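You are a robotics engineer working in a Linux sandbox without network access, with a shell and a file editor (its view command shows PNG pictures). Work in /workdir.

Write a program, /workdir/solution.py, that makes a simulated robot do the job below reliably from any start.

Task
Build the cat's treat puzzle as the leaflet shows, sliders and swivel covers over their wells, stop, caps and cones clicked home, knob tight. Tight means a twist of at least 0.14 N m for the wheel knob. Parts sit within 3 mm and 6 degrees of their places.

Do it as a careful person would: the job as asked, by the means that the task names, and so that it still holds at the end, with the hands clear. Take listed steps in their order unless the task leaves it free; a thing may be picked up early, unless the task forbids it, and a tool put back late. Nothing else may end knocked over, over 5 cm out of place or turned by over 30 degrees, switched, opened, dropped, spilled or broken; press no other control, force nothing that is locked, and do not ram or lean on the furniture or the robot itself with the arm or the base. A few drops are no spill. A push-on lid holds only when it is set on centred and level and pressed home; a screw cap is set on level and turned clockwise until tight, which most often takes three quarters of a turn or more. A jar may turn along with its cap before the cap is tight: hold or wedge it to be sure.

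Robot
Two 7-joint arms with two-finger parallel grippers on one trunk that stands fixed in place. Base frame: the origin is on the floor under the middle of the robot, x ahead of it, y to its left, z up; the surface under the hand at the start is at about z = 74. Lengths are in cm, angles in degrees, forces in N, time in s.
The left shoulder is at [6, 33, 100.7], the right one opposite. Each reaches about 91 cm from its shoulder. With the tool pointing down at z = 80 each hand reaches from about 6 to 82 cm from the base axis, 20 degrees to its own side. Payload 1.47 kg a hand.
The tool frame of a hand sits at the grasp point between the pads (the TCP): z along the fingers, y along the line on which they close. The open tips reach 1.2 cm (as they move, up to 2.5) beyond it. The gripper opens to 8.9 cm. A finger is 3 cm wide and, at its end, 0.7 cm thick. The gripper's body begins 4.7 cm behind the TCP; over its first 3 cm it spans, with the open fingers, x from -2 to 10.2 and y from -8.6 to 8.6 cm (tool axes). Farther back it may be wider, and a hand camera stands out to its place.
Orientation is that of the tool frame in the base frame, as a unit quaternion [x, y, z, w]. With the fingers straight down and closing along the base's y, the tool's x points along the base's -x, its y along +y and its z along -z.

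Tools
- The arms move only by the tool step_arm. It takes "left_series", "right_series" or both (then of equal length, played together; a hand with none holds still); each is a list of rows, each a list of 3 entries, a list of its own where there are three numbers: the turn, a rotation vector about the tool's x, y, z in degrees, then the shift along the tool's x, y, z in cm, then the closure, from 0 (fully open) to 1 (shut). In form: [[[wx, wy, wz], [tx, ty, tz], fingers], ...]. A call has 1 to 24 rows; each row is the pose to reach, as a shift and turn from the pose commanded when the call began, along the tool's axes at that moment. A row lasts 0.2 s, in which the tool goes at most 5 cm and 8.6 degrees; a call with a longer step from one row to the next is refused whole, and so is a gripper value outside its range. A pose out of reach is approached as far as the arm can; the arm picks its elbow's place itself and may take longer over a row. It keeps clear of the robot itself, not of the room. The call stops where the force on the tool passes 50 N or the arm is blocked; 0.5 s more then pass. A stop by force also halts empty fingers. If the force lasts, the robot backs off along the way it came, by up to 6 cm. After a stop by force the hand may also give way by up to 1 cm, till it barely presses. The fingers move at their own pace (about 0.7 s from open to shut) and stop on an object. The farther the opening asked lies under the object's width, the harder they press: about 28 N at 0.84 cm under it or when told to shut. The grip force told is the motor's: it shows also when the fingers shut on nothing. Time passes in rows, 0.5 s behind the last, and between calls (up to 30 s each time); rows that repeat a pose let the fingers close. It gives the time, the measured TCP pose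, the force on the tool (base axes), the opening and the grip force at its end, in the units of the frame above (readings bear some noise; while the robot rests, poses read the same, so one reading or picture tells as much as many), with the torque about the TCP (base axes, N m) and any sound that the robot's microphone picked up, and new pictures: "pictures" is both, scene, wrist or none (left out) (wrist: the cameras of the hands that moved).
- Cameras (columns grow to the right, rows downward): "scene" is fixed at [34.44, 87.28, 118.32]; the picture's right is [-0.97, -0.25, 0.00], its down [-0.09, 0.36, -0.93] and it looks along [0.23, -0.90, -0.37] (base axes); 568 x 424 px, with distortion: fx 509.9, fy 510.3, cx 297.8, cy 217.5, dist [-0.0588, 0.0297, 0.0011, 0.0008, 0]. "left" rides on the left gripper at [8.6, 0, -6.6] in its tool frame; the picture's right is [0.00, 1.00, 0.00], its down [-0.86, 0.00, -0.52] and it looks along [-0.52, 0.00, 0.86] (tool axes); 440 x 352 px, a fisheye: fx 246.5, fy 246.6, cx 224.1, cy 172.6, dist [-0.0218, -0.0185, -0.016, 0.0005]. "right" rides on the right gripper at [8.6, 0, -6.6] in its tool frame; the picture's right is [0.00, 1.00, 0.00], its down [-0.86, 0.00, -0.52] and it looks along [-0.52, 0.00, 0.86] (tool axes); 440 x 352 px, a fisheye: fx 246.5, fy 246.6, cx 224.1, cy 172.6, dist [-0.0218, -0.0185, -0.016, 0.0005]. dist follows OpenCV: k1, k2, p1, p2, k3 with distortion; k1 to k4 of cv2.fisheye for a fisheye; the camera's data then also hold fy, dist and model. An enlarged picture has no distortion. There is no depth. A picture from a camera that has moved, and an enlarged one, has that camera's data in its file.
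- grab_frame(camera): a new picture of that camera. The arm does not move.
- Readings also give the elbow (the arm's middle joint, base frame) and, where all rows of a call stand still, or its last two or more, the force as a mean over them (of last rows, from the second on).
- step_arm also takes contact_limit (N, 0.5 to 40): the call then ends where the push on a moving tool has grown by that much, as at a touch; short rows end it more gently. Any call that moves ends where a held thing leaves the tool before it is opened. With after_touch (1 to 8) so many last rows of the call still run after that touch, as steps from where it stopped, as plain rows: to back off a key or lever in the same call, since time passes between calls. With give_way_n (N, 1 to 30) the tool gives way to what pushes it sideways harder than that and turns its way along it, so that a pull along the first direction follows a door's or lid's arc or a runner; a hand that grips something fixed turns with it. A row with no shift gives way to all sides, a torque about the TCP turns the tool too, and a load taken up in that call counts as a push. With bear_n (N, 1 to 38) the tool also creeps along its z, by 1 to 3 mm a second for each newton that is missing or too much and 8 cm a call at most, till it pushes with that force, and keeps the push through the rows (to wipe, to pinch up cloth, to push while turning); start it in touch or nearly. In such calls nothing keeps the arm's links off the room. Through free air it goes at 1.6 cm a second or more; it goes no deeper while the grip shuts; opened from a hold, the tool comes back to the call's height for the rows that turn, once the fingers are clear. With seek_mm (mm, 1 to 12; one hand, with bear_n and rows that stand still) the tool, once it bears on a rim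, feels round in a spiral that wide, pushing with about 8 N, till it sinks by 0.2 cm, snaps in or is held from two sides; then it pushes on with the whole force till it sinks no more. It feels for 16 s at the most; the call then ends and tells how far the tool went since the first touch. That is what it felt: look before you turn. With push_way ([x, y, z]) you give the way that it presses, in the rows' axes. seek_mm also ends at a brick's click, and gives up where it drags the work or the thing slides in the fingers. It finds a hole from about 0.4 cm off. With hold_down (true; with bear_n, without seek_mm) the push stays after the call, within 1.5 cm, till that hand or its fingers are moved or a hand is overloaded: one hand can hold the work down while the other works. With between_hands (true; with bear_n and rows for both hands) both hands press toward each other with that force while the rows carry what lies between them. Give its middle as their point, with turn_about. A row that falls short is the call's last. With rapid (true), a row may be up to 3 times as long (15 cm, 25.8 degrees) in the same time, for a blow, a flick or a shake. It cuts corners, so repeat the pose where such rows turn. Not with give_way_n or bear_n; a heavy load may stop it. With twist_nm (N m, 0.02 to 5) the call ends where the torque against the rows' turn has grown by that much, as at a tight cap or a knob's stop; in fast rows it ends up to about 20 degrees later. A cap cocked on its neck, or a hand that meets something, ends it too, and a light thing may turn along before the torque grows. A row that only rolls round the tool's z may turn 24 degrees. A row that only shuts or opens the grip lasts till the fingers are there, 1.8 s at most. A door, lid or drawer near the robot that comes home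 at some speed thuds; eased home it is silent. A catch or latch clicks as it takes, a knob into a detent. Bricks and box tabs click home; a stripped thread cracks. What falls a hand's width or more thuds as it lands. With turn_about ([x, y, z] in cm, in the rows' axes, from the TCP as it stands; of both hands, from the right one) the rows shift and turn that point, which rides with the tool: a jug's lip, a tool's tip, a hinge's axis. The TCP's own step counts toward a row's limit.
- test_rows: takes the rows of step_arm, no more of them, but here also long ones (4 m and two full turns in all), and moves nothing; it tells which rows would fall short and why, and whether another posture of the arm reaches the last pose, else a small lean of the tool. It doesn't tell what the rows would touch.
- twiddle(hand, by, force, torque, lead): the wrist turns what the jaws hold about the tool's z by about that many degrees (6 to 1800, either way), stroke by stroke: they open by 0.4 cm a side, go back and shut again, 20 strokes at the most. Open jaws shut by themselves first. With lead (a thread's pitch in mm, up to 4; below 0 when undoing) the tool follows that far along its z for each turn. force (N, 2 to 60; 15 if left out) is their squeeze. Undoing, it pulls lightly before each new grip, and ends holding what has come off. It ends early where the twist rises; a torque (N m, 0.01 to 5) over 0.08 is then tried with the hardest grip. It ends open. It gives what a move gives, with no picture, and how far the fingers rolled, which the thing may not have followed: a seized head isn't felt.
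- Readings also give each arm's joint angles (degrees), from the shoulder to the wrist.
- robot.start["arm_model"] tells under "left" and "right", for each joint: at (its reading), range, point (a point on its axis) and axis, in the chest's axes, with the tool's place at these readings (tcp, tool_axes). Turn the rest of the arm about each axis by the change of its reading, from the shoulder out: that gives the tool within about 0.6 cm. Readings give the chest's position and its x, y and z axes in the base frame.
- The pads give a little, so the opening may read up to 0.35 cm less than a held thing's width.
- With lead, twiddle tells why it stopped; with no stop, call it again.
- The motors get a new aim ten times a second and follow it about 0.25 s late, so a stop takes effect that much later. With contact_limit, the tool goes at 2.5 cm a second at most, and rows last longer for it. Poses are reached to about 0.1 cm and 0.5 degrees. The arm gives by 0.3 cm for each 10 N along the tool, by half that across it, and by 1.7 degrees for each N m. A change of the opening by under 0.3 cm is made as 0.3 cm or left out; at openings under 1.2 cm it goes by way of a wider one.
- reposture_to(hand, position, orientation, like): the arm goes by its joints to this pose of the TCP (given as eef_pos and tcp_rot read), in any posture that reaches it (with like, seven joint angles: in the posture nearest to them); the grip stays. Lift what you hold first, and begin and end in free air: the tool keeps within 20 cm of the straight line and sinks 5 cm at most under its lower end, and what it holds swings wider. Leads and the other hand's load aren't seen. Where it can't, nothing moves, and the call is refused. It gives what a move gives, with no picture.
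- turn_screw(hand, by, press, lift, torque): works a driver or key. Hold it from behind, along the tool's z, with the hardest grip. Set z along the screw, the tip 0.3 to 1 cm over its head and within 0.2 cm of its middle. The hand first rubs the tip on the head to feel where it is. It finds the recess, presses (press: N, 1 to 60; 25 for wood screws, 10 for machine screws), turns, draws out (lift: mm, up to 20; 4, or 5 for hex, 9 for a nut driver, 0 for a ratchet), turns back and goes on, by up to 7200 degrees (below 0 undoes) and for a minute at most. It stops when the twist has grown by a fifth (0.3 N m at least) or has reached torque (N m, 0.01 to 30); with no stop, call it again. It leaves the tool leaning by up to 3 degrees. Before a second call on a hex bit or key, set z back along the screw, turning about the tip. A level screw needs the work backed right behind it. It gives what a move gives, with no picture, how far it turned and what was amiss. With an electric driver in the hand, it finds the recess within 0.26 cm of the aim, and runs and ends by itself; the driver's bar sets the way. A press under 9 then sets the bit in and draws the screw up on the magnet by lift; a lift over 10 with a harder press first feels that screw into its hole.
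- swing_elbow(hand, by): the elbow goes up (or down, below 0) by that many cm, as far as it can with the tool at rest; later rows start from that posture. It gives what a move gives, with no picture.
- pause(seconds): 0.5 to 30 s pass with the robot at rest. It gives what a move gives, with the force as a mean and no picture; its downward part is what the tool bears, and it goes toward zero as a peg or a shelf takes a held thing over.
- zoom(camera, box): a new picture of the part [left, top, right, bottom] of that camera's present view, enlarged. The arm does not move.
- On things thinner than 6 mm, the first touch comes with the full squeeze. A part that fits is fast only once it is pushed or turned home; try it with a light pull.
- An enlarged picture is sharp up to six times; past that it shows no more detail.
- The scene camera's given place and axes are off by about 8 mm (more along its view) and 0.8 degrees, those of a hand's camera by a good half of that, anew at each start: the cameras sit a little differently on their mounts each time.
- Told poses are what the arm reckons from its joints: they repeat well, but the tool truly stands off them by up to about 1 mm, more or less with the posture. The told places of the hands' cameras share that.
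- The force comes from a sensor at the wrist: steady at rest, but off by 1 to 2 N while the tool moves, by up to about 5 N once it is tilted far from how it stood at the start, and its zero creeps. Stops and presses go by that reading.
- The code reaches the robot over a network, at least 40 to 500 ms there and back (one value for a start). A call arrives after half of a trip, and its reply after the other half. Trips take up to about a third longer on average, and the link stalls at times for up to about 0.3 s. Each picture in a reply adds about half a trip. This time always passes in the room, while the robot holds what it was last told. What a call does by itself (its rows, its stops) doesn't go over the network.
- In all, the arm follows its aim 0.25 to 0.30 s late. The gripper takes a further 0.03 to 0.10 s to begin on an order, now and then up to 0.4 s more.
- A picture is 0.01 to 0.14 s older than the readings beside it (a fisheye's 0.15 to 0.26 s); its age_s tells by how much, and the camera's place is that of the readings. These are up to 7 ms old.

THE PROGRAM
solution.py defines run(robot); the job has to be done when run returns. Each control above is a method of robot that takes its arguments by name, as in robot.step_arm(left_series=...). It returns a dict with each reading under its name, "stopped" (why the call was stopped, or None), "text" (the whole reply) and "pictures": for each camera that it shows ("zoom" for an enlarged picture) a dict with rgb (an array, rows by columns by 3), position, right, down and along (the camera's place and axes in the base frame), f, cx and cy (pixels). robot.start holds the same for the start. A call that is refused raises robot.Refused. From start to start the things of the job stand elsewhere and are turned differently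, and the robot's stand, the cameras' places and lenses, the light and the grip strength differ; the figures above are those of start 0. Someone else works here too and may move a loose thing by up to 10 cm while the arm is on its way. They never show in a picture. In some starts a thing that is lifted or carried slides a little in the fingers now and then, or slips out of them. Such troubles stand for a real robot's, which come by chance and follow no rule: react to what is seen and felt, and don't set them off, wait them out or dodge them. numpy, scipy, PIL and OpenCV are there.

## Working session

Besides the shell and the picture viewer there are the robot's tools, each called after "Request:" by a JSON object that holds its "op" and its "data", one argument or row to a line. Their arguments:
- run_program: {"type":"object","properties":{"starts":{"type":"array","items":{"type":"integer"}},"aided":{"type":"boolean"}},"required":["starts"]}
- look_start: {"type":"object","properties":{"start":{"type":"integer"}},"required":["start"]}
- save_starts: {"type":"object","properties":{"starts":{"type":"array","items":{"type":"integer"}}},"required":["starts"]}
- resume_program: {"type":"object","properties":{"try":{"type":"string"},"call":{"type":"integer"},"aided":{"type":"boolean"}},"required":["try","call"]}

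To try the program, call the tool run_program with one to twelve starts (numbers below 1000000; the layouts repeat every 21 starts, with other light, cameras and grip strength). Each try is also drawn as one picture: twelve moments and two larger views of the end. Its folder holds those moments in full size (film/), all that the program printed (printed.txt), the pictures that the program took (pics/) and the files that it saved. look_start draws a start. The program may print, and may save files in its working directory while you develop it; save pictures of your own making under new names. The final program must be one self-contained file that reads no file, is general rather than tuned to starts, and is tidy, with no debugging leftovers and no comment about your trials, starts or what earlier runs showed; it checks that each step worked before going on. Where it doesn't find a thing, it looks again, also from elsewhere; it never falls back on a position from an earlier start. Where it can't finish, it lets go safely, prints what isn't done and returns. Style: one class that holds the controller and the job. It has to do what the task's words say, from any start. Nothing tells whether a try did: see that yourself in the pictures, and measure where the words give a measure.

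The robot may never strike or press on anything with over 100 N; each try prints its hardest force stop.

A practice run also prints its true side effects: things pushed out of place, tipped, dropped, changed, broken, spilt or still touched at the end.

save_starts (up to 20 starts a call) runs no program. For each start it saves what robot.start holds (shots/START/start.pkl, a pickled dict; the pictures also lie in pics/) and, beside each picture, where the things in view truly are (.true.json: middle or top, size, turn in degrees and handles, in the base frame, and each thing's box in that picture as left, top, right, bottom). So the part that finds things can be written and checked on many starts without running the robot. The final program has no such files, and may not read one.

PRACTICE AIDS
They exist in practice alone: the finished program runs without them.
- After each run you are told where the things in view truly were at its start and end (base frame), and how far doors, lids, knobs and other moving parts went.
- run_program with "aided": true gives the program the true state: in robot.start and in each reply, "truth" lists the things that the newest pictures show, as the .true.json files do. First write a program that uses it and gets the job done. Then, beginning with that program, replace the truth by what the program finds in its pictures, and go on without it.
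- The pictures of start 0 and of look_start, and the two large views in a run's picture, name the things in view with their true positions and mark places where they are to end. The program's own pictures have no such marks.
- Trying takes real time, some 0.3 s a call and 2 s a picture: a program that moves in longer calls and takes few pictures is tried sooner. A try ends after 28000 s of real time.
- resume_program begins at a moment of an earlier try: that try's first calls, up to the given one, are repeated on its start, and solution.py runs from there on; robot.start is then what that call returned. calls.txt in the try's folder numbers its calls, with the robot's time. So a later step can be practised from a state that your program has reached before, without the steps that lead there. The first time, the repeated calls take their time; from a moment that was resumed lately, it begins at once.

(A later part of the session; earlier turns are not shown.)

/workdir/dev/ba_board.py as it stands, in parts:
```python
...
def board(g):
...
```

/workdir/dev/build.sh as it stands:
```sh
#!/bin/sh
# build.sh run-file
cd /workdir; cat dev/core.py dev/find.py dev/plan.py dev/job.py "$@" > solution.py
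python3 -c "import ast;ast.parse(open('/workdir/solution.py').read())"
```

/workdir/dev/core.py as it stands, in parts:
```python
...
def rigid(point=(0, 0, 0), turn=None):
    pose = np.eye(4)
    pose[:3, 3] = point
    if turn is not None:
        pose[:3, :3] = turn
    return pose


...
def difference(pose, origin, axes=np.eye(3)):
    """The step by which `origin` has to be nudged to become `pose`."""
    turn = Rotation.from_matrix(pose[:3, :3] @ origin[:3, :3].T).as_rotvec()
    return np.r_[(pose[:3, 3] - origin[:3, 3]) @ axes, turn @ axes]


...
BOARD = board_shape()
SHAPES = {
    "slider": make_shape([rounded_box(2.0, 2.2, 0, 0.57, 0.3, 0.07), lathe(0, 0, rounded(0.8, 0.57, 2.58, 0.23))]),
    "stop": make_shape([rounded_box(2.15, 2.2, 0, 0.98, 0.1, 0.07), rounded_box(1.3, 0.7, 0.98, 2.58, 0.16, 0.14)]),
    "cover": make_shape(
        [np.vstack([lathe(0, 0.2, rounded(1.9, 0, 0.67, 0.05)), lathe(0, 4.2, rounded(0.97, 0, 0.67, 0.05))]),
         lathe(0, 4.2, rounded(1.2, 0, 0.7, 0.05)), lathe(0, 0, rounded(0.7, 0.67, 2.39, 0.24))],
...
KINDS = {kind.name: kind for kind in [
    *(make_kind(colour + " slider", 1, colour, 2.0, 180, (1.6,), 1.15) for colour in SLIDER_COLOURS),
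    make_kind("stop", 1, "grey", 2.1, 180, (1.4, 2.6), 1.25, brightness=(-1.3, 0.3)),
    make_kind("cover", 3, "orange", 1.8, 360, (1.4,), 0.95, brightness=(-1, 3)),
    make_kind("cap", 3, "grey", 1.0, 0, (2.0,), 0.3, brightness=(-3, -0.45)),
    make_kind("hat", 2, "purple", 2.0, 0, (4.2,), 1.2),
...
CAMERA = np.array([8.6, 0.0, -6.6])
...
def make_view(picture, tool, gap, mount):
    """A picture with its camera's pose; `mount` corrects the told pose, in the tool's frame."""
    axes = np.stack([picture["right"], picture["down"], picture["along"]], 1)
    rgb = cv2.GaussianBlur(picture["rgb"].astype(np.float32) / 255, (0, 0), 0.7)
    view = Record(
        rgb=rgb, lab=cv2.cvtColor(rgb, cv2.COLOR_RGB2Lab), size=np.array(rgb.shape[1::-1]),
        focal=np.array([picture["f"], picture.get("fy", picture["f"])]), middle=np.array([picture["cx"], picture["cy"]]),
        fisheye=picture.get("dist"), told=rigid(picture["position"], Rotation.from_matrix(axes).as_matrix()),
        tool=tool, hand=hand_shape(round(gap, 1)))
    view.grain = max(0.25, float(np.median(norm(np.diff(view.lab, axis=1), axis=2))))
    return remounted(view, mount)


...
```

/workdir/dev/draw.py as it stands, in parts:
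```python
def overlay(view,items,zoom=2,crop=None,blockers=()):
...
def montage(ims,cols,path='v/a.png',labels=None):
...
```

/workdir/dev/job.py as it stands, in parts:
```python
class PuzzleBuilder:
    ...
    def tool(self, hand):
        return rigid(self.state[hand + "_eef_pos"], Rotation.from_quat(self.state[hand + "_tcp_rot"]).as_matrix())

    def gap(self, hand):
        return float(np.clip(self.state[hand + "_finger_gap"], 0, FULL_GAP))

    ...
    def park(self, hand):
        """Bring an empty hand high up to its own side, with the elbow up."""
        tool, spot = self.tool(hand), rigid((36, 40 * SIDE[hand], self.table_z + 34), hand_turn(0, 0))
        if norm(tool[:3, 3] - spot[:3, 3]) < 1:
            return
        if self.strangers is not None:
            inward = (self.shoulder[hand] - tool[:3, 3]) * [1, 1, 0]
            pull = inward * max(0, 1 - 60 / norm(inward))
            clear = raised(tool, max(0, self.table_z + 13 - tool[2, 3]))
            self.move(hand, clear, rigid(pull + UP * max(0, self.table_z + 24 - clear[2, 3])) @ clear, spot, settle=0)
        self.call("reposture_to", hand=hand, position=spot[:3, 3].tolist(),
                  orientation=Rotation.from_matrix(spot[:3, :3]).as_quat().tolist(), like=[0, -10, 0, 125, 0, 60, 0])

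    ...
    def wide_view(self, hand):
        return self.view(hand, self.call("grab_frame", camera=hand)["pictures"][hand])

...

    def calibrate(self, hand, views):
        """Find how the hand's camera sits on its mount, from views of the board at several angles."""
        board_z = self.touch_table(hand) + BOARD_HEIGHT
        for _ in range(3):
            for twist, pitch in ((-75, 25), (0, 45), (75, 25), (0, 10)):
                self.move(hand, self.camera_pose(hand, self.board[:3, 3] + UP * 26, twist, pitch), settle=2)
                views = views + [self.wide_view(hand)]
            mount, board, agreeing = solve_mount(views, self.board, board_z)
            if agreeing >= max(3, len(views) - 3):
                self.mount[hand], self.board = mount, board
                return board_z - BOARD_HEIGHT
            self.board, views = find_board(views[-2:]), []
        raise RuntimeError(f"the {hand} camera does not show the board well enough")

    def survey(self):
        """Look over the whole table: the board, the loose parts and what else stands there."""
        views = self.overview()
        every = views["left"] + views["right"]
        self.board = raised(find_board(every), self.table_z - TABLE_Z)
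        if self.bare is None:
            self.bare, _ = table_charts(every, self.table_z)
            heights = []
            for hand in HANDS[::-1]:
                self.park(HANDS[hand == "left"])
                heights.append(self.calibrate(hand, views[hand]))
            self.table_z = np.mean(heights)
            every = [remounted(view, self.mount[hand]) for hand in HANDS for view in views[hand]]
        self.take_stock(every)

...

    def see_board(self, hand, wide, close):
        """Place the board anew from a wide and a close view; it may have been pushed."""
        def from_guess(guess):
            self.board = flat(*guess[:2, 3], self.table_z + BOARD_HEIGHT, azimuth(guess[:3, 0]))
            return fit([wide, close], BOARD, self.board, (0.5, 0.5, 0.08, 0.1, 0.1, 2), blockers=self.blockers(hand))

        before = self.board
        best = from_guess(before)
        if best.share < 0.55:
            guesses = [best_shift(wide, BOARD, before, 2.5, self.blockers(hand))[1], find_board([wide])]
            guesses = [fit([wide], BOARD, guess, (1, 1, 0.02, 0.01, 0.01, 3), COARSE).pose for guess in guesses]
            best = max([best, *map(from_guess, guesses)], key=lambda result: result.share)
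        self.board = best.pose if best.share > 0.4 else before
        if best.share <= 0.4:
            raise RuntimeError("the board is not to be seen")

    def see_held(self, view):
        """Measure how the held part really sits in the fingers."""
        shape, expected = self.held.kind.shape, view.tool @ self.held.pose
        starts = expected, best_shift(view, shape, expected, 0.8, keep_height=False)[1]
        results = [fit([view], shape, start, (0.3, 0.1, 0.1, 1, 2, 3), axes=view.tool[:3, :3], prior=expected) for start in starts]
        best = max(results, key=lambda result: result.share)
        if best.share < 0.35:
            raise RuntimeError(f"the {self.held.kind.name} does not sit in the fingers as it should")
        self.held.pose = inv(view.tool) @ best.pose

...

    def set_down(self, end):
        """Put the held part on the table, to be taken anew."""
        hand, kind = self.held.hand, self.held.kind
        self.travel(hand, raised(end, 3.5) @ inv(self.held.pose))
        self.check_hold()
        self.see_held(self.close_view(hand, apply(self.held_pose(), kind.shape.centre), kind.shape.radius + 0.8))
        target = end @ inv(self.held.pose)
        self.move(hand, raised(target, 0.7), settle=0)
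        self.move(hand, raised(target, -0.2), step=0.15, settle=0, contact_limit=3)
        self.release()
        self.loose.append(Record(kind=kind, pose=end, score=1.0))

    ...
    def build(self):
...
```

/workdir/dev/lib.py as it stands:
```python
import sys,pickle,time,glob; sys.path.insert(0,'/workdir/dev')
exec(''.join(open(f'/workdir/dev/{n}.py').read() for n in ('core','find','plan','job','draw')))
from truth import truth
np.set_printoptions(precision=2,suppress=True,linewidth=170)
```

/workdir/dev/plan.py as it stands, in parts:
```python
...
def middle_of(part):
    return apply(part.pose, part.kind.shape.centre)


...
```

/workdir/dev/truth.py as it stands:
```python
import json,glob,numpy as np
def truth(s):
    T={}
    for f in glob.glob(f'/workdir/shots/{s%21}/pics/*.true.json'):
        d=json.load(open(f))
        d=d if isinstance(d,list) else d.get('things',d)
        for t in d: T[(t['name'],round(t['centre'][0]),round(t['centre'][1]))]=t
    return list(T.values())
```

View /workdir/v/a.png

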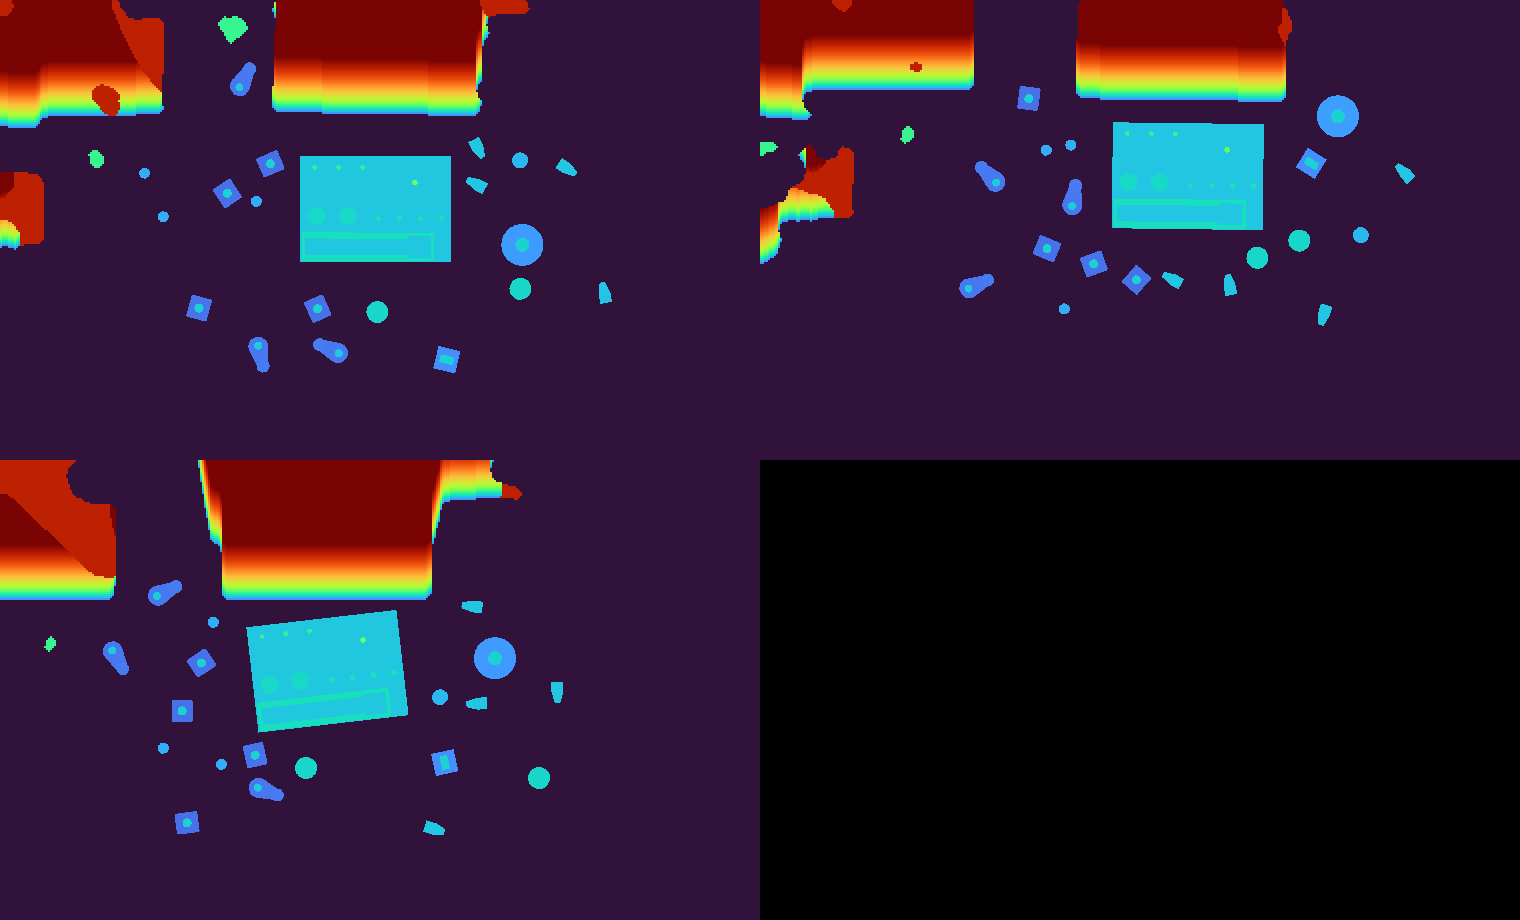

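```bash
cd /workdir && cat > dev/debug.py <<'E'


# ================= development only
import pickle, time, traceback
def instrument(robot):
    LOG=open('log.txt','w'); S=Record(n=0,depth=0,pics=[],fits=[])
    def say(*a):
        print(' '*S.depth+' '.join(str(x) for x in a),file=LOG,flush=True)
    def v3(v,n=2): return '['+' '.join('%.*f'%(n,x) for x in v)+']'
    def d6(d): return v3(d[:3])+v3(np.degrees(d[3:]),1)
    P=PuzzleBuilder
    oc=P.call
    def call(self,name,**a):
        S.n+=1
        try: r=oc(self,name,**a)
        except Exception as e:
            say('#%d'%S.n,name,'REFUSED',e); raise
        extra=[l for l in r['text'].split('\n') if l.strip() and not l.startswith(('left_','right_','chest','time')) and 'allow' not in l and 'picture' not in l]
        hand=a.get('hand') or ('left' if 'left_series' in a else 'right')
        opts={k:v for k,v in a.items() if not k.endswith('series') and k not in('position','orientation','like','hand')}
        if name not in('zoom','grab_frame') and (r.get('stopped') or extra or (opts and name!='reposture_to')):
            t=self.tool(hand)
            say('#%d'%S.n,hand[0],name[:4],opts,'t=%.0f'%self.state['time_s'],v3(t[:3,3]),'F',v3(self.state[hand+'_contact_force'],1),'Tz %.2f'%self.state[hand+'_torque'][2],'gap %.2f'%self.gap(hand),'|',(r.get('stopped') or '')[:110],'|',' / '.join(extra)[:260])
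        return r
    P.call=call
    ov=P.view
    def view(self,hand,picture):
        v=ov(self,hand,picture); v.n=S.n
        S.pics.append(dict(n=S.n,hand=hand,picture={k:x for k,x in picture.items() if k!='rgb'},tool=v.tool,gap=self.gap(hand),mount=self.mount[hand],wood=self.wood[hand],board=self.board,
            held=self.held and (self.held.kind.name,self.held.pose),fitted=[(p.kind.name,p.pose) for p in self.fitted],loose=[(p.kind.name,p.pose) for p in self.loose],z=self.table_z))
        return v
    P.view=view
    def wrap_(name,before=None,after=None):
        if not hasattr(P,name): return
        f=getattr(P,name)
        def g(self,*a,**k):
            m=before(self,*a,**k) if before else None
            try: r=f(self,*a,**k)
            except Exception as e:
                if not getattr(e,'told',0): say('!!',name,'#%d'%S.n,repr(e)); e.told=1
                raise
            if after: after(self,m,r,*a,**k)
            return r
        setattr(P,name,g)
    def joints(b,h): return v3(b.state[h+'_joint angles'],0)
    def pitch(t): return np.degrees(np.arcsin(t[2,0]))
    wrap_('do',lambda b,s:say('==',s.kind.name,'#%d t=%.0f'%(S.n,b.state['time_s'])))
    wrap_('calibrate',None,lambda b,m,r,h,v:say('calib',h,'z %.2f'%r,d6(difference(b.mount[h]@rigid(CAMERA),rigid(CAMERA))),v3(b.board[:3,3])))
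    wrap_('take_stock',None,lambda b,m,r,*a:say('stock',len(b.loose),' '.join('%s(%.0f,%.0f)%.2f'%(p.kind.name[:3],*middle_of(p)[:2],p.score) for p in b.loose)))
    wrap_('inspect',lambda b,h,p:middle_of(p),lambda b,m,r,h,p:say(' inspect #%d'%S.n,h,v3(middle_of(p)),'moved',v3(middle_of(p)-m),'score %.2f'%p.score))
    wrap_('pick',None,lambda b,m,r,*a:say(' picked',r.hand,'final' if r.final else 'relay'+v3(r.end[:2,3],0),'pitch %.0f cost %.1f gap %.2f'%(pitch(b.tool(r.hand)),r.cost,b.gap(r.hand)),joints(b,r.hand)))
    wrap_('see_held',lambda b,v,*a:b.held.pose,lambda b,m,r,v,*a:say(' held #%d'%v.n,d6(difference(b.held.pose,m))))
    wrap_('see_board',lambda b,*a:b.board,lambda b,m,r,*a:say(' board #%d'%S.n,d6(difference(b.board,m,m[:3,:3])),'z %.2f'%b.board[2,3]))
    wrap_('lower',None,lambda b,m,r,*a,**k:say(' lowered: left %.2f'%r,joints(b,b.held.hand)))
    wrap_('check',None,lambda b,m,r,h,s,*a:say(' CHECK',s.kind.name,d6(difference(r[0],s.pose)),'share %.2f'%r[1]))
    for n in ('travel','route','align','press','slide','screw','set_down'): wrap_(n)
    of=globals()['fit']
    def fit_(views,shape,*a,**k):
        r=of(views,shape,*a,**k)
        name='board' if shape is BOARD else next((n for n,s in SHAPES.items() if s is shape),'hand')
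        S.fits.append(([getattr(v,'n',-1) for v in views],name,r.pose,r.share,r.seen)); return r
    globals()['fit']=fit_
    S.say=say
    return S
def dump(S,b):
    pickle.dump(dict(pics=S.pics,fits=S.fits,mount=b.mount,board=b.board,strangers=b.strangers,bare=b.bare),open('dbg.pkl','wb'))
E
cat > dev/run_full.py <<'E'
def run(robot):
    S=instrument(robot); b=PuzzleBuilder(robot); t=time.time()
    try: b.build()
    except Exception: S.say(traceback.format_exc()); print('CRASH')
    finally:
        S.say('END calls',S.n,'real %.0f'%(time.time()-t)); dump(S,b)
E
dev/build.sh dev/debug.py dev/run_full.py; df -h /workdir | tail -1
```

```text
/dev/vda        252G  1.6G   80G   2% /
```

Request:
{"op": "run_program", "data": {
  "starts": [0]
}}

```text
start 0: the program ran to its end; ended at 674 s after 559 calls; force stops 0; side effects: puzzle cone4 is still touched; picture: runs/008_start0/film.png
truly, at the start (base frame, cm): puzzle board middle [46.0, -0.3, 77.0], turned 7.0 degrees; red slider middle [44.6, 27.1, 75.3], turned 121.0 degrees; yellow slider middle [68.1, 13.8, 75.3], turned 50.0 degrees; green slider middle [59.8, 25.3, 75.3], turned 105.0 degrees; blue slider middle [71.7, 0.0, 75.3], turned -160.0 degrees; swivel cover middle [38.7, 16.6, 75.2], turned -90.0 degrees; swivel cover middle [68.9, 38.6, 75.2], turned 172.0 degrees; swivel cover middle [74.9, 19.2, 75.2], turned -4.0 degrees; treat hat middle [70.5, -32.7, 75.4], turned -1.0 degrees; treat hat middle [43.5, -20.1, 75.4], turned 62.0 degrees; treat wheel middle [49.3, -30.9, 75.3], turned -91.0 degrees; track stop middle [67.3, -13.0, 75.3], turned -87.0 degrees; pin cap middle [67.4, 30.8, 74.8], turned -109.0 degrees; pin cap middle [83.2, 28.8, 74.8], turned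 -100.0 degrees; pin cap middle [73.6, 31.3, 74.8], turned 25.0 degrees; paw cone middle [30.7, -29.5, 75.1], turned 46.0 degrees
truly, at the end (base frame, cm): puzzle board middle [46.0, -0.2, 77.0], turned 7.0 degrees; red slider middle [35.2, -9.1, 77.5], turned -173.0 degrees; yellow slider middle [40.4, -8.5, 77.5], turned 7.0 degrees; green slider middle [45.5, -7.9, 77.5], turned -173.0 degrees; blue slider middle [50.6, -7.1, 77.5], turned -173.0 degrees; swivel cover middle [38.7, 16.6, 75.2], turned -90.0 degrees; swivel cover middle [34.2, 3.6, 77.4], turned -11.0 degrees; swivel cover middle [37.9, 4.9, 77.4], turned 8.0 degrees; treat hat middle [40.6, -2.1, 77.6], turned 38.0 degrees; treat hat middle [34.5, -2.8, 77.6], turned 100.0 degrees; treat wheel middle [49.3, -30.9, 75.3], turned -91.0 degrees; track stop middle [55.6, -6.6, 77.5], turned -173.0 degrees; pin cap middle [67.4, 30.8, 74.8], turned -109.0 degrees; pin cap middle [33.1, 4.1, 77.9], turned -146.0 degrees; pin cap middle [73.6, 31.3, 74.8], turned 25.0 degrees; paw cone middle [30.7, -29.5, 75.1], turned 46.0 degrees
the cover is not where it was
no hand can take the cover where it lies
no hand can take the cover where it lies
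the cap is not where it was
the cap is not where it was
the cap is not where it was
the cap is not where it was
the cap is not where it was
the cap is not where it was
the right arm does not get there
```

```bash
cd /workdir && cut -c1-330 runs/008_start0/log.txt | head -120
```

```text
#21 r step {'contact_limit': 3} t=36 [51.28 -21.58 76.44] F [0.1 -0.3 0.4] Tz 0.00 gap 0.00 | stopped in row 10 (right hand): the force on the tool changed by as much as was asked; the commanded pose now  | stopped in row 10 (right hand): the force on the tool changed by as much as was asked; the commanded pose now lies on the r
calib right z 74.01 [-0.05 0.14 -0.83][0.3 -0.3 -0.2] [46.07 -0.16 76.21]
#33 l step {'contact_limit': 3} t=64 [51.56 24.03 76.44] F [-0.1 -0.1 0.5] Tz -0.01 gap 0.00 | stopped in row 10 (left hand): the force on the tool changed by as much as was asked; the commanded pose now l | stopped in row 10 (left hand): the force on the tool changed by as much as was asked; the commanded pose now lies on the r
calib left z 74.01 [0.28 0.14 -0.60][0.4 -0.5 0.4] [46.10 -0.19 76.21]
stock 19 whe(49,-31)0.97 hat(44,-20)0.94 kno(67,-20)0.90 hat(71,-33)0.90 sto(67,-13)0.90 cov(69,39)0.85 blu(72,0)0.83 gre(60,25)0.82 cov(75,19)0.82 cov(39,17)0.82 yel(68,14)0.81 con(73,-44)0.81 con(74,-20)0.80 con(59,-19)0.79 red(45,27)0.79 cap(83,29)0.67 con(31,-29)0.67 cap(68,31)0.59 cap(18,36)0.47
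== red slider #42 t=80
 inspect #44 left [44.58 27.18 75.32] moved [-0.13 0.06 0.03] score 0.96
#46 l step {'contact_limit': 6} t=94 [44.64 27.16 77.65] F [-0.2 0.2 -0.5] Tz 0.00 gap 2.97 |  | 
 picked left final pitch -0 cost 0.8 gap 1.59 [-57 10 64 145 -18 32 -37]
 held #50 [0.06 0.06 -0.04][0.2 0.2 0.5]
 board #51 [-0.06 -0.10 -0.02][0.0 0.0 -0.1] z 76.21
 held #53 [-0.01 -0.05 0.03][0.0 -0.1 -0.3]
 board #54 [-0.04 0.01 -0.01][0.0 -0.1 0.0] z 76.21
 held #56 [-0.01 0.05 0.01][0.1 0.1 -0.0]
 board #57 [0.03 -0.04 0.02][-0.1 0.1 0.0] z 76.23
 held #59 [0.02 -0.06 -0.04][0.0 0.3 0.1]
 board #60 [-0.01 0.02 0.01][0.0 -0.1 -0.0] z 76.24
 held #62 [-0.00 0.02 0.02][0.0 -0.1 -0.1]
 board #63 [-0.01 -0.02 -0.03][-0.0 0.0 -0.0] z 76.20
#64 l step {'contact_limit': 6} t=108 [55.57 -6.58 79.90] F [-0.8 0.1 2.9] Tz 0.02 gap 1.59 |  | 
 lowered: left 0.07 [12 49 37 83 -32 58 63]
#65 l step {'contact_limit': 6} t=111 [51.75 -7.10 79.85] F [-0.2 -0.5 2.8] Tz -0.01 gap 1.59 | stopped in row 10 (left hand): the force on the tool changed by as much as was asked; the commanded pose now l | stopped in row 10 (left hand): the force on the tool changed by as much as was asked; the commanded pose now lies on the 
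 held #67 [-0.03 0.03 -0.06][-0.1 0.4 2.0]
 board #68 [-0.03 0.08 0.00][-0.0 0.0 -0.1] z 76.21
 held #70 [0.05 -0.07 -0.04][0.2 0.2 0.0]
 board #71 [0.04 -0.00 0.01][0.0 -0.0 -0.1] z 76.21
 held #73 [-0.01 -0.00 0.01][0.3 0.4 0.3]
 board #74 [-0.02 0.02 -0.00][-0.0 0.0 0.0] z 76.21
 held #76 [0.04 -0.15 -0.03][-0.1 0.0 -0.1]
 board #77 [0.02 -0.01 -0.00][-0.0 -0.0 -0.0] z 76.21
 held #79 [-0.04 -0.04 0.03][-0.3 0.1 -0.0]
 board #80 [-0.02 -0.04 0.01][0.0 0.0 -0.0] z 76.22
 board #85 [0.06 0.04 -0.03][-0.1 0.0 0.1] z 76.19
 CHECK red slider [0.04 -0.04 0.01][0.1 0.0 -0.1] share 0.38
== yellow slider #85 t=123
 inspect #87 left [68.08 13.72 75.35] moved [-0.10 -0.20 0.05] score 0.65
#89 l step {'contact_limit': 6} t=131 [68.19 13.78 77.69] F [0.0 0.0 -0.3] Tz 0.00 gap 3.00 |  | 
 picked left final pitch -0 cost 0.6 gap 1.59 [-4 52 32 77 -28 60 52]
 held #93 [-0.12 0.02 0.01][0.5 -0.0 0.0]
 board #94 [-0.09 0.02 0.04][-0.0 -0.0 -0.1] z 76.22
 held #96 [0.00 -0.00 0.03][0.3 0.1 0.1]
 board #97 [0.04 -0.01 0.01][-0.0 -0.1 -0.1] z 76.23
 held #99 [-0.02 0.03 -0.02][0.2 0.1 -0.0]
 board #100 [-0.02 -0.02 0.03][0.0 0.0 0.0] z 76.26
 held #102 [0.02 -0.00 0.03][0.1 -0.1 0.1]
 board #103 [0.01 -0.00 -0.01][-0.0 0.0 0.0] z 76.24
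 held #105 [0.00 0.04 0.01][0.0 0.3 -0.0]
 board #106 [-0.01 -0.01 0.00][-0.0 0.0 0.0] z 76.25
#107 l step {'contact_limit': 6} t=145 [55.82 -6.53 79.94] F [-0.8 0.3 3.4] Tz 0.03 gap 1.59 |  | 
 lowered: left -0.03 [9 52 42 82 -36 60 34]
#108 l step {'contact_limit': 6} t=147 [53.13 -6.90 79.88] F [-0.4 0.5 2.9] Tz 0.02 gap 1.59 | stopped in row 7 (left hand): the force on the tool changed by as much as was asked; the commanded pose now li | stopped in row 7 (left hand): the force on the tool changed by as much as was asked; the commanded pose now lies on the ro
 held #110 [0.01 -0.06 -0.04][0.2 0.3 -0.5]
 board #111 [0.01 -0.01 -0.00][-0.0 0.0 0.0] z 76.25
 held #113 [-0.04 -0.07 -0.03][0.2 -0.1 0.3]
 board #114 [-0.01 0.01 -0.02][0.0 -0.0 -0.0] z 76.23
 held #116 [0.06 0.06 -0.03][0.2 0.6 -0.3]
 board #117 [-0.01 0.00 0.01][0.0 -0.0 0.0] z 76.24
 held #119 [-0.00 0.01 0.01][-0.1 0.2 0.0]
 board #120 [-0.04 0.02 -0.01][-0.0 0.0 -0.1] z 76.23
 held #122 [0.03 0.05 -0.00][-0.0 0.4 -0.2]
 board #123 [0.01 -0.02 0.01][0.0 -0.0 -0.0] z 76.24
 board #128 [0.03 0.05 -0.01][0.1 0.0 0.1] z 76.23
 CHECK yellow slider [-0.07 -0.05 -0.01][0.2 0.1 -0.0] share 0.65
== green slider #128 t=160
 inspect #130 left [59.71 25.25 75.35] moved [-0.15 -0.07 0.06] score 0.93
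#132 l step {'contact_limit': 6} t=167 [59.78 25.32 77.75] F [-0.2 -0.2 0.1] Tz 0.00 gap 2.97 |  | 
 picked left final pitch 0 cost 0.8 gap 1.59 [-38 41 52 109 -41 51 -40]
 held #136 [0.09 0.05 0.00][0.0 -0.4 0.2]
 board #137 [-0.03 -0.01 0.01][0.0 0.0 -0.2] z 76.24
 held #139 [0.04 -0.01 0.05][0.1 0.1 -0.3]
 board #140 [0.03 -0.03 -0.02][0.0 0.1 0.0] z 76.22
 held #142 [-0.00 -0.01 0.01][0.1 0.2 -0.0]
 board #143 [-0.01 0.02 -0.00][0.0 -0.1 -0.1] z 76.21
#144 l step {'contact_limit': 6} t=179 [55.40 -6.59 79.98] F [-0.8 0.9 4.5] Tz 0.01 gap 1.59 |  | 
 lowered: left 0.06 [12 49 36 83 -32 59 63]
#145 l step {'contact_limit': 6} t=180 [54.13 -6.77 79.94] F [0.4 0.1 2.4] Tz -0.01 gap 1.59 | stopped in row 5 (left hand): the force on the tool changed by as much as was asked; the commanded pose now li | stopped in row 5 (left hand): the force on the tool changed by as much as was asked; the commanded pose now lies on the ro
 held #147 [-0.11 0.01 -0.01][0.2 0.7 0.2]
 board #148 [-0.03 -0.03 0.01][-0.1 0.0 0.2] z 76.22
 held #150 [0.02 0.00 -0.02][0.3 0.5 -0.1]
 board #151 [-0.00 -0.00 -0.01][0.0 0.0 -0.1] z 76.21
 held #153 [0.04 -0.01 -0.01][0.2 0.5 0.1]
 board #154 [0.01 0.01 -0.00][0.0 0.0 0.0] z 76.21
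 held #156 [0.02 0.01 -0.01][0.1 0.3 -0.1]
 board #157 [-0.02 -0.01 -0.03][-0.0 -0.0 -0.0] z 76.18
 board #162 [0.01 0.07 0.02][-0.0 -0.0 -0.0] z 76.20
 CHECK green slider [0.05 -0.08 0.03][-0.2 0.1 0.2] share 0.74
== blue slider #162 t=191
 inspect #166 right [71.72 -0.04 75.37] moved [-0.06 -0.13 0.06] score 0.97
#168 r step {'contact_limit': 6} t=205 [71.55 -0.16 77.98] F [0.1 -0.3 0.3] Tz 0.01 gap 2.97 |  | 
 picked right final pitch 10 cost 2.5 gap 1.59 [19 59 15 59 -17 53 14]
 held #172 [-0.03 0.01 0.08][0.1 -1.1 0.0]
 board #173 [0.00 -0.03 -0.01][0.0 0.0 0.0] z 76.20
 held #175 [-0.04 0.04 -0.02][0.1 0.2 0.1]
 board #176 [-0.03 -0.03 -0.00][0.0 0.0 -0.0] z 76.19
 held #178 [0.03 -0.03 -0.01][0.1 0.2 -0.0]
 board #179 [0.02 0.01 0.01][-0.0 -0.0 0.1] z 76.21
 held #181 [0.00 -0.01 -0.01][0.0 -0.0 -0.0]
 board #182 [-0.00 0.02 0.01][0.0 0.0 -0.0] z 76.22
 held #184 [-0.02 -0.01 -0.00][-0.1 -0.3 -0.0]
 board #185 [-0.02 0.01 -0.01][0.0 -0.0 0.0] z 76.21
#186 r step {'contact_limit': 6} t=219 [55.32 -6.64 80.25] F [0.1 -0.6 4.3] Tz 0.02 gap 1.59 |  | 
 lowered: left 0.13 [17 25 12 117 -19 29 37]
#187 r step {'contact_limit': 6} t=222 [51.84 -7.07 80.16] F [-0.1 -0.4 0.5] Tz 0.01 gap 1.59 | stopped in row 10 (right hand): the force on the tool changed by as much as was asked; the commanded pose now  | stopped in row 10 (right hand): the force on the tool changed by as much as was asked; the commanded pose now lies on the
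 held #189 [-0.07 0.00 0.01][0.2 -0.9 0.5]
 board #190 [0.02 -0.01 -0.01][-0.0 -0.0 0.1] z 76.21
 held #192 [0.05 -0.02 0.02][-0.0 -0.0 -0.4]
 board #193 [0.01 0.01 0.00][0.0 0.0 0.0] z 76.21
 held #195 [-0.04 -0.01 -0.02][0.4 -0.0 0.4]
 board #196 [0.01 0.00 -0.00][-0.0 -0.0 -0.0] z 76.20
 held #198 [-0.01 0.03 0.02][0.1 -0.1 -0.1]
 board #199 [0.01 -0.02 -0.01][0.0 0.0 0.0] z 76.19
 held #201 [0.01 -0.00 -0.02][0.3 -0.0 0.2]
 board #202 [0.00 -0.01 0.01][0.0 0.0 -0.0] z 76.20
 board #207 [0.01 0.07 0.01][-0.1 -0.0 -0.2] z 76.22
 CHECK blue slider [-0.01 0.03 0.04][0.0 0.2 0.2] share 0.73
== stop #207 t=233
 inspect #209 right [67.38 -13.04 75.31] moved [0.04 -0.12 0.01] score 0.88
#211 r step {'contact_limit': 6} t=240 [67.36 -13.08 77.77] F [0.4 -0.4 0.0] Tz 0.01 gap 2.79 |  | 
 picked right final pitch 0 cost 0.7 gap 1.41 [3 48 21 79 -18 57 -65]
 held #215 [-0.10 0.03 0.07][0.7 -0.3 -0.2]
```

View /workdir/runs/008_start0/film.png

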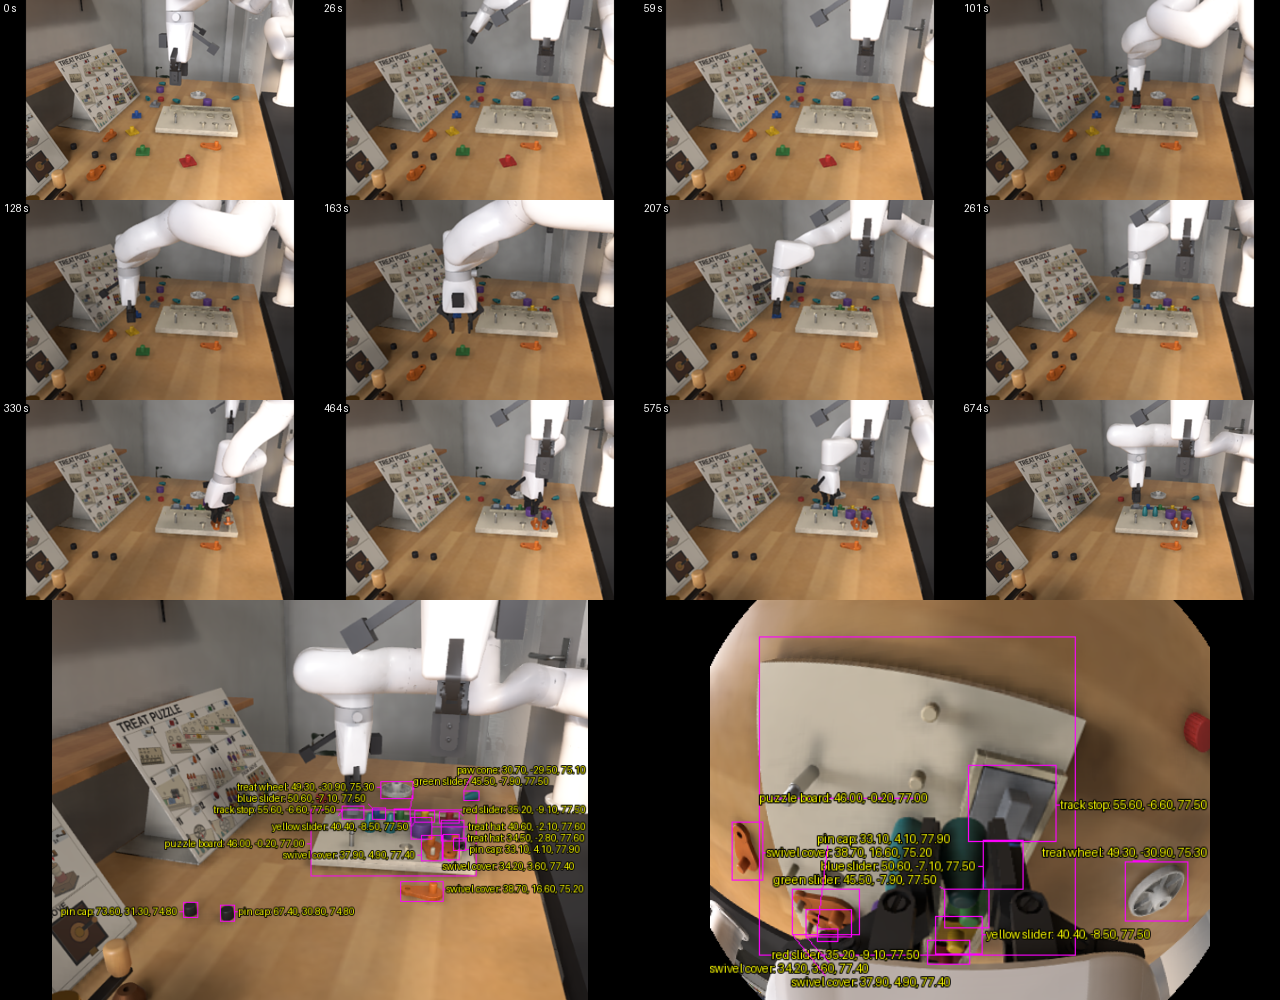

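```bash
cd /workdir && sed -n '120,400p' runs/008_start0/log.txt | grep -v "^ held\|^ board" | sed -e 's/stopped in row \([0-9]*\) ([a-z]* hand): the force on the tool changed[^|]*| stopped.*/TOUCH \1/' -e "s/step {'contact_limit': /cl/" | cut -c1-210; grep -il "click" runs/008_start0/*.txt; sed -n '214,226p' runs/008_start0/calls.txt | cut -c1-200
```

```text
#229 r cl6} t=256 [55.63 -6.53 80.14] F [0.1 -0.2 0.8] Tz 0.00 gap 1.41 | TOUCH 9
 lowered: left 0.11 [21 30 8 105 -6 45 26]
#235 r cl4} t=264 [55.59 -6.59 81.37] F [0.1 -0.4 0.4] Tz -0.01 gap 0.00 | TOUCH 9
#236 r cl40} t=269 [55.56 -6.59 81.26] F [-14.7 -8.6 31.0] Tz 0.04 gap 0.00 |  | heard: snap
 CHECK stop [0.11 -0.03 0.11][-0.1 0.1 -0.1] share 0.79
== cover #240 t=272
 inspect #244 left [69.18 38.55 75.19] moved [0.18 -0.10 0.01] score 0.70
#246 l cl6} t=285 [69.26 40.37 77.47] F [-0.1 -0.2 -0.1] Tz 0.01 gap 2.85 |  | 
 picked left final pitch -0 cost 1.6 gap 1.41 [-7 44 0 83 -0 53 68]
#265 l cl6} t=303 [33.41 2.44 80.99] F [0.2 -0.3 -0.4] Tz 0.00 gap 1.41 | TOUCH 10
 lowered: left 1.21 [8 6 40 140 -6 36 -47]
 CHECK cover [0.04 0.00 0.08][-0.1 0.0 0.8] share 0.20
== cover #270 t=307
 inspect #272 left [74.85 19.23 75.29] moved [-0.14 -0.02 0.10] score 0.89
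#274 l cl6} t=314 [74.66 17.62 77.78] F [0.5 -0.3 0.0] Tz 0.00 gap 2.76 |  | 
 picked left final pitch 10 cost 3.0 gap 1.41 [-0 55 17 67 -8 54 -50]
#292 l cl6} t=330 [37.97 3.39 80.00] F [0.4 -0.2 0.4] Tz -0.01 gap 1.41 | TOUCH 15
 lowered: left -0.00 [11 7 30 145 -1 18 -12]
 CHECK cover [-0.02 -0.03 0.04][0.0 0.0 1.1] share 0.89
== cover #297 t=334
!! inspect #302 RuntimeError('the cover is not where it was')
== cover #304 t=348
!! route #304 RuntimeError('no hand can take the cover where it lies')
== cover #304 t=348
!! route #304 RuntimeError('no hand can take the cover where it lies')
== cap #304 t=348
 inspect #308 left [83.14 28.80 74.77] moved [-0.25 -0.05 -0.04] score 0.90
#310 l cl6} t=363 [82.79 28.77 77.27] F [0.1 -0.2 0.0] Tz 0.02 gap 3.36 |  | 
 picked left final pitch 20 cost 6.0 gap 1.95 [1 61 3 61 -7 38 9]
#328 l cl6} t=377 [32.71 7.07 82.19] F [0.7 -0.3 1.7] Tz -0.01 gap 1.95 | TOUCH 3
 lowered: left 2.03 [11 -11 42 162 56 8 -51]
#334 l cl4} t=386 [32.75 6.99 80.94] F [0.1 -0.2 -0.1] Tz 0.01 gap 0.00 |  | 
#335 l cl40} t=390 [32.77 7.04 80.83] F [-0.7 2.6 4.7] Tz -0.01 gap 0.00 | TOUCH 18
 CHECK cap [0.02 -0.01 -0.02][-0.0 0.0 0.0] share 0.11
== cap #339 t=392
!! inspect #342 RuntimeError('the cap is not where it was')
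== cap #344 t=399
!! inspect #347 RuntimeError('the cap is not where it was')
== cap #349 t=403
!! inspect #352 RuntimeError('the cap is not where it was')
== cap #354 t=408
!! inspect #357 RuntimeError('the cap is not where it was')
== cap #359 t=412
!! inspect #362 RuntimeError('the cap is not where it was')
== cap #364 t=417
!! inspect #367 RuntimeError('the cap is not where it was')
== hat #369 t=421
 inspect #373 right [43.52 -20.21 75.37] moved [-0.02 -0.16 -0.02] score 0.96
#375 r cl6} t=433 [43.54 -20.16 77.62] F [0.5 0.0 -0.2] Tz -0.01 gap 5.61 |  | 
 picked right final pitch 0 cost 0.0 gap 4.17 [1 6 18 144 -4 30 7]
#393 r cl6} t=447 [34.55 -2.73 79.85] F [0.4 0.0 0.3] Tz -0.01 gap 4.17 | TOUCH 8
 lowered: left 0.02 [16 9 30 139 -8 34 -1]
 CHECK hat [0.08 -0.00 -0.02][-0.2 -0.1 0.2] share 0.94
== hat #398 t=451
 inspect #400 right [70.52 -32.71 75.49] moved [-0.06 -0.12 0.10] score 0.92
#402 r cl6} t=458 [70.57 -32.68 77.65] F [0.2 0.2 -0.5] Tz -0.01 gap 5.64 |  | 
 picked right final pitch 0 cost 0.0 gap 4.20 [-4 45 5 80 -5 54 4]
#420 r cl6} t=473 [40.66 -2.11 79.82] F [0.7 -0.3 3.2] Tz -0.01 gap 4.20 |  | 
 lowered: left 0.02 [19 16 23 129 -10 36 12]
 CHECK hat [0.05 -0.06 -0.07][-0.2 -0.1 1.1] share 1.00
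== cone #425 t=477
 inspect #427 right [72.87 -44.37 75.22] moved [0.15 -0.15 0.11] score 0.94
#429 r cl6} t=485 [72.94 -44.35 76.75] F [0.3 0.2 -0.2] Tz -0.01 gap 5.40 |  | 
 picked right relay[52 -14] pitch 0 cost 1.2 gap 3.87 [-17 55 11 66 -10 60 -91]
#435 r cl3} t=494 [51.92 -15.92 76.76] F [0.6 0.1 -0.1] Tz -0.01 gap 3.87 | TOUCH 7
 inspect #439 right [52.00 -15.89 75.17] moved [-0.00 0.11 0.07] score 0.92
#441 r cl6} t=505 [52.02 -16.57 77.22] F [1.0 0.0 0.4] Tz 0.06 gap 3.63 |  | 
 picked right relay[52 -16] pitch -30 cost 10.3 gap 2.16 [9 20 2 127 50 38 59]
#447 r cl3} t=517 [50.16 -17.06 76.59] F [0.5 -1.2 0.9] Tz 0.14 gap 2.16 | TOUCH 7
 inspect #451 right [52.04 -16.04 76.05] moved [0.04 -0.04 0.05] score 0.82
#453 r cl6} t=527 [51.98 -16.01 76.93] F [0.3 0.4 0.0] Tz -0.01 gap 3.57 |  | 
 picked right final pitch -0 cost 0.1 gap 2.19 [-15 25 36 123 -24 39 22]
#471 r cl6} t=541 [46.83 -1.91 79.29] F [-0.2 0.3 0.9] Tz -0.01 gap 2.19 | TOUCH 10
 lowered: left 0.20 [-3 30 42 118 -29 42 20]
#477 r cl4} t=549 [46.88 -1.87 82.68] F [0.6 0.1 0.0] Tz -0.01 gap 0.00 | TOUCH 9
#478 r cl40} t=554 [47.07 -1.68 82.63] F [-6.5 -5.9 31.7] Tz 0.01 gap 0.00 |  | 
 CHECK cone [0.05 -0.06 0.20][0.0 -0.2 0.0] share 1.00
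== cone #482 t=557
 inspect #484 right [73.56 -19.51 75.14] moved [-0.01 0.01 0.04] score 0.96
#486 r cl6} t=564 [73.56 -19.45 76.85] F [0.2 0.4 0.1] Tz -0.01 gap 3.60 |  | 
 picked right relay[53 -14] pitch 0 cost 2.1 gap 2.16 [-11 65 43 59 -41 69 -96]
#492 r cl3} t=573 [51.99 -15.96 76.87] F [0.2 0.3 0.1] Tz -0.01 gap 2.16 | TOUCH 6
 inspect #496 right [51.99 -16.02 75.21] moved [-0.01 -0.02 0.10] score 0.94
#498 r cl6} t=586 [51.64 -16.62 77.23] F [0.9 0.1 0.3] Tz 0.04 gap 3.60 |  | 
 picked right relay[52 -16] pitch -30 cost 10.2 gap 2.16 [-26 20 45 138 53 9 82]
#505 r cl3} t=600 [50.25 -17.18 76.68] F [0.3 -1.6 1.0] Tz 0.18 gap 2.16 | TOUCH 6
 inspect #509 right [52.14 -16.09 76.03] moved [0.14 -0.09 0.03] score 0.83
#511 r cl6} t=611 [52.13 -16.08 76.89] F [0.5 0.2 0.1] Tz -0.01 gap 3.57 |  | 
 picked right final pitch 0 cost 0.1 gap 2.19 [-1 22 22 123 -13 37 2]
#529 r cl6} t=625 [50.93 -1.45 79.26] F [0.4 0.2 0.6] Tz -0.01 gap 2.19 | TOUCH 9
 lowered: left 0.19 [14 30 22 109 -16 44 24]
#535 r cl4} t=634 [50.98 -1.44 82.67] F [0.3 0.2 0.2] Tz -0.01 gap 0.00 | TOUCH 9
#536 r cl40} t=639 [51.07 -1.32 82.54] F [-8.8 -7.0 29.1] Tz -0.04 gap 0.00 |  | heard: snap
 CHECK cone [-0.03 -0.04 0.06][-0.2 -0.1 -0.3] share 1.00
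== cone #540 t=641
 inspect #542 right [58.63 -19.39 75.18] moved [-0.14 -0.14 0.06] score 0.87
#544 r cl6} t=648 [59.26 -19.68 77.17] F [1.1 -0.3 0.1] Tz 0.01 gap 3.60 |  | 
 picked right relay[56 -16] pitch -30 cost 11.0 gap 2.19 [-2 48 14 78 8 79 34]
#550 r cl3} t=659 [54.25 -17.03 76.60] F [0.4 -1.2 0.8] Tz 0.15 gap 2.19 | TOUCH 7
 inspect #554 right [56.03 -16.00 76.05] moved [0.03 0.00 0.05] score 0.81
#556 r cl6} t=669 [55.97 -15.97 76.93] F [0.3 0.1 -0.1] Tz -0.01 gap 3.57 |  | 
 picked right final pitch -0 cost 0.1 gap 2.16 [45 67 -59 69 -124 -72 154]
#559 r step {} t=674 [55.21 -3.83 83.65] F [0.5 -0.1 -0.4] Tz -0.02 gap 2.16 |  | right hand out of reach, approached as far as the arm can: row 5 (row 5: joint 6, 7 at its end (1 is at the shoulder); short by 
!! travel #559 RuntimeError('the right arm does not get there')
END calls 559 real 867
214 246.6 s step_arm
215 246.7 s zoom
216 246.9 s grab_frame
217 248.0 s step_arm
218 248.2 s zoom
219 248.4 s grab_frame
220 249.5 s step_arm
221 249.6 s zoom
222 249.8 s grab_frame
223 251.0 s step_arm
224 251.1 s zoom
225 251.3 s grab_frame
226 252.5 s step_arm
```

```bash
cd /workdir && cat > dev/show.py <<'E'
# show.py run cols zoom n1 n2 ... : pictures with the last fits made on them
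exec(open('/workdir/dev/lib.py').read())
def load(run):
    D=pickle.load(open(f'/workdir/runs/{run}/dbg.pkl','rb')); D['run']=run
    D['byn']={p['n']:p for p in D['pics']}; return D
def getview(D,n):
    p=D['byn'][n]; f=glob.glob(f"/workdir/runs/{D['run']}/pics/{n:03d}_*.png")[0]
    v=make_view(dict(p['picture'],rgb=cv2.imread(f)[...,::-1]),p['tool'],p['gap'],p['mount']); v.table=p['wood']; v.info=p; v.n=n
    return v
if __name__=='__main__':
    D=load(sys.argv[1]); ims=[];L=[]
    for n in map(int,sys.argv[4:]):
        v=getview(D,n); best={}
        for ns,name,pose,share,seen in D['fits']:
            if n in ns and (name not in best or share>best[name][1]): best[name]=(pose,share)
        bl=[(SHAPES[k],p) for k,(p,s) in best.items() if k!='board']+[(KINDS[k].shape,v.info['board']@p) for k,p in v.info['fitted']]
        im=overlay(v,[(SHAPES[k],p,(0,255,0)) for k,(p,s) in best.items() if k!='board']+[(v.hand,v.tool,(255,200,0))],float(sys.argv[3]))
        if 'board' in best:
            im2=overlay(v,[(BOARD,best['board'][0],(0,0,255))],float(sys.argv[3]),blockers=bl); base=overlay(v,[],float(sys.argv[3])); im=np.where((im2!=base).any(2,keepdims=True),im2,im)
        ims.append(im); L.append(f'{n} '+' '.join('%s %.2f'%(k,s) for k,(p,s) in best.items()))
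    montage(ims,int(sys.argv[2]),labels=L)
E
python3 dev/show.py 008_start0 3 1.15 44 50 53 67 84 87
```

```text
Traceback (most recent call last):
  File "/workdir/dev/show.py", line 13, in <module>
    v=getview(D,n); best={}
  File "/workdir/dev/show.py", line 7, in getview
    p=D['byn'][n]; f=glob.glob(f"/workdir/runs/{D['run']}/pics/{n:03d}_*.png")[0]
                     ~~~~~~~~~~~~~~~~~~~~~~~~~~~~~~~~~~~~~~~~~~~~~~~~~~~~~~~~~^^^
IndexError: list index out of range
```

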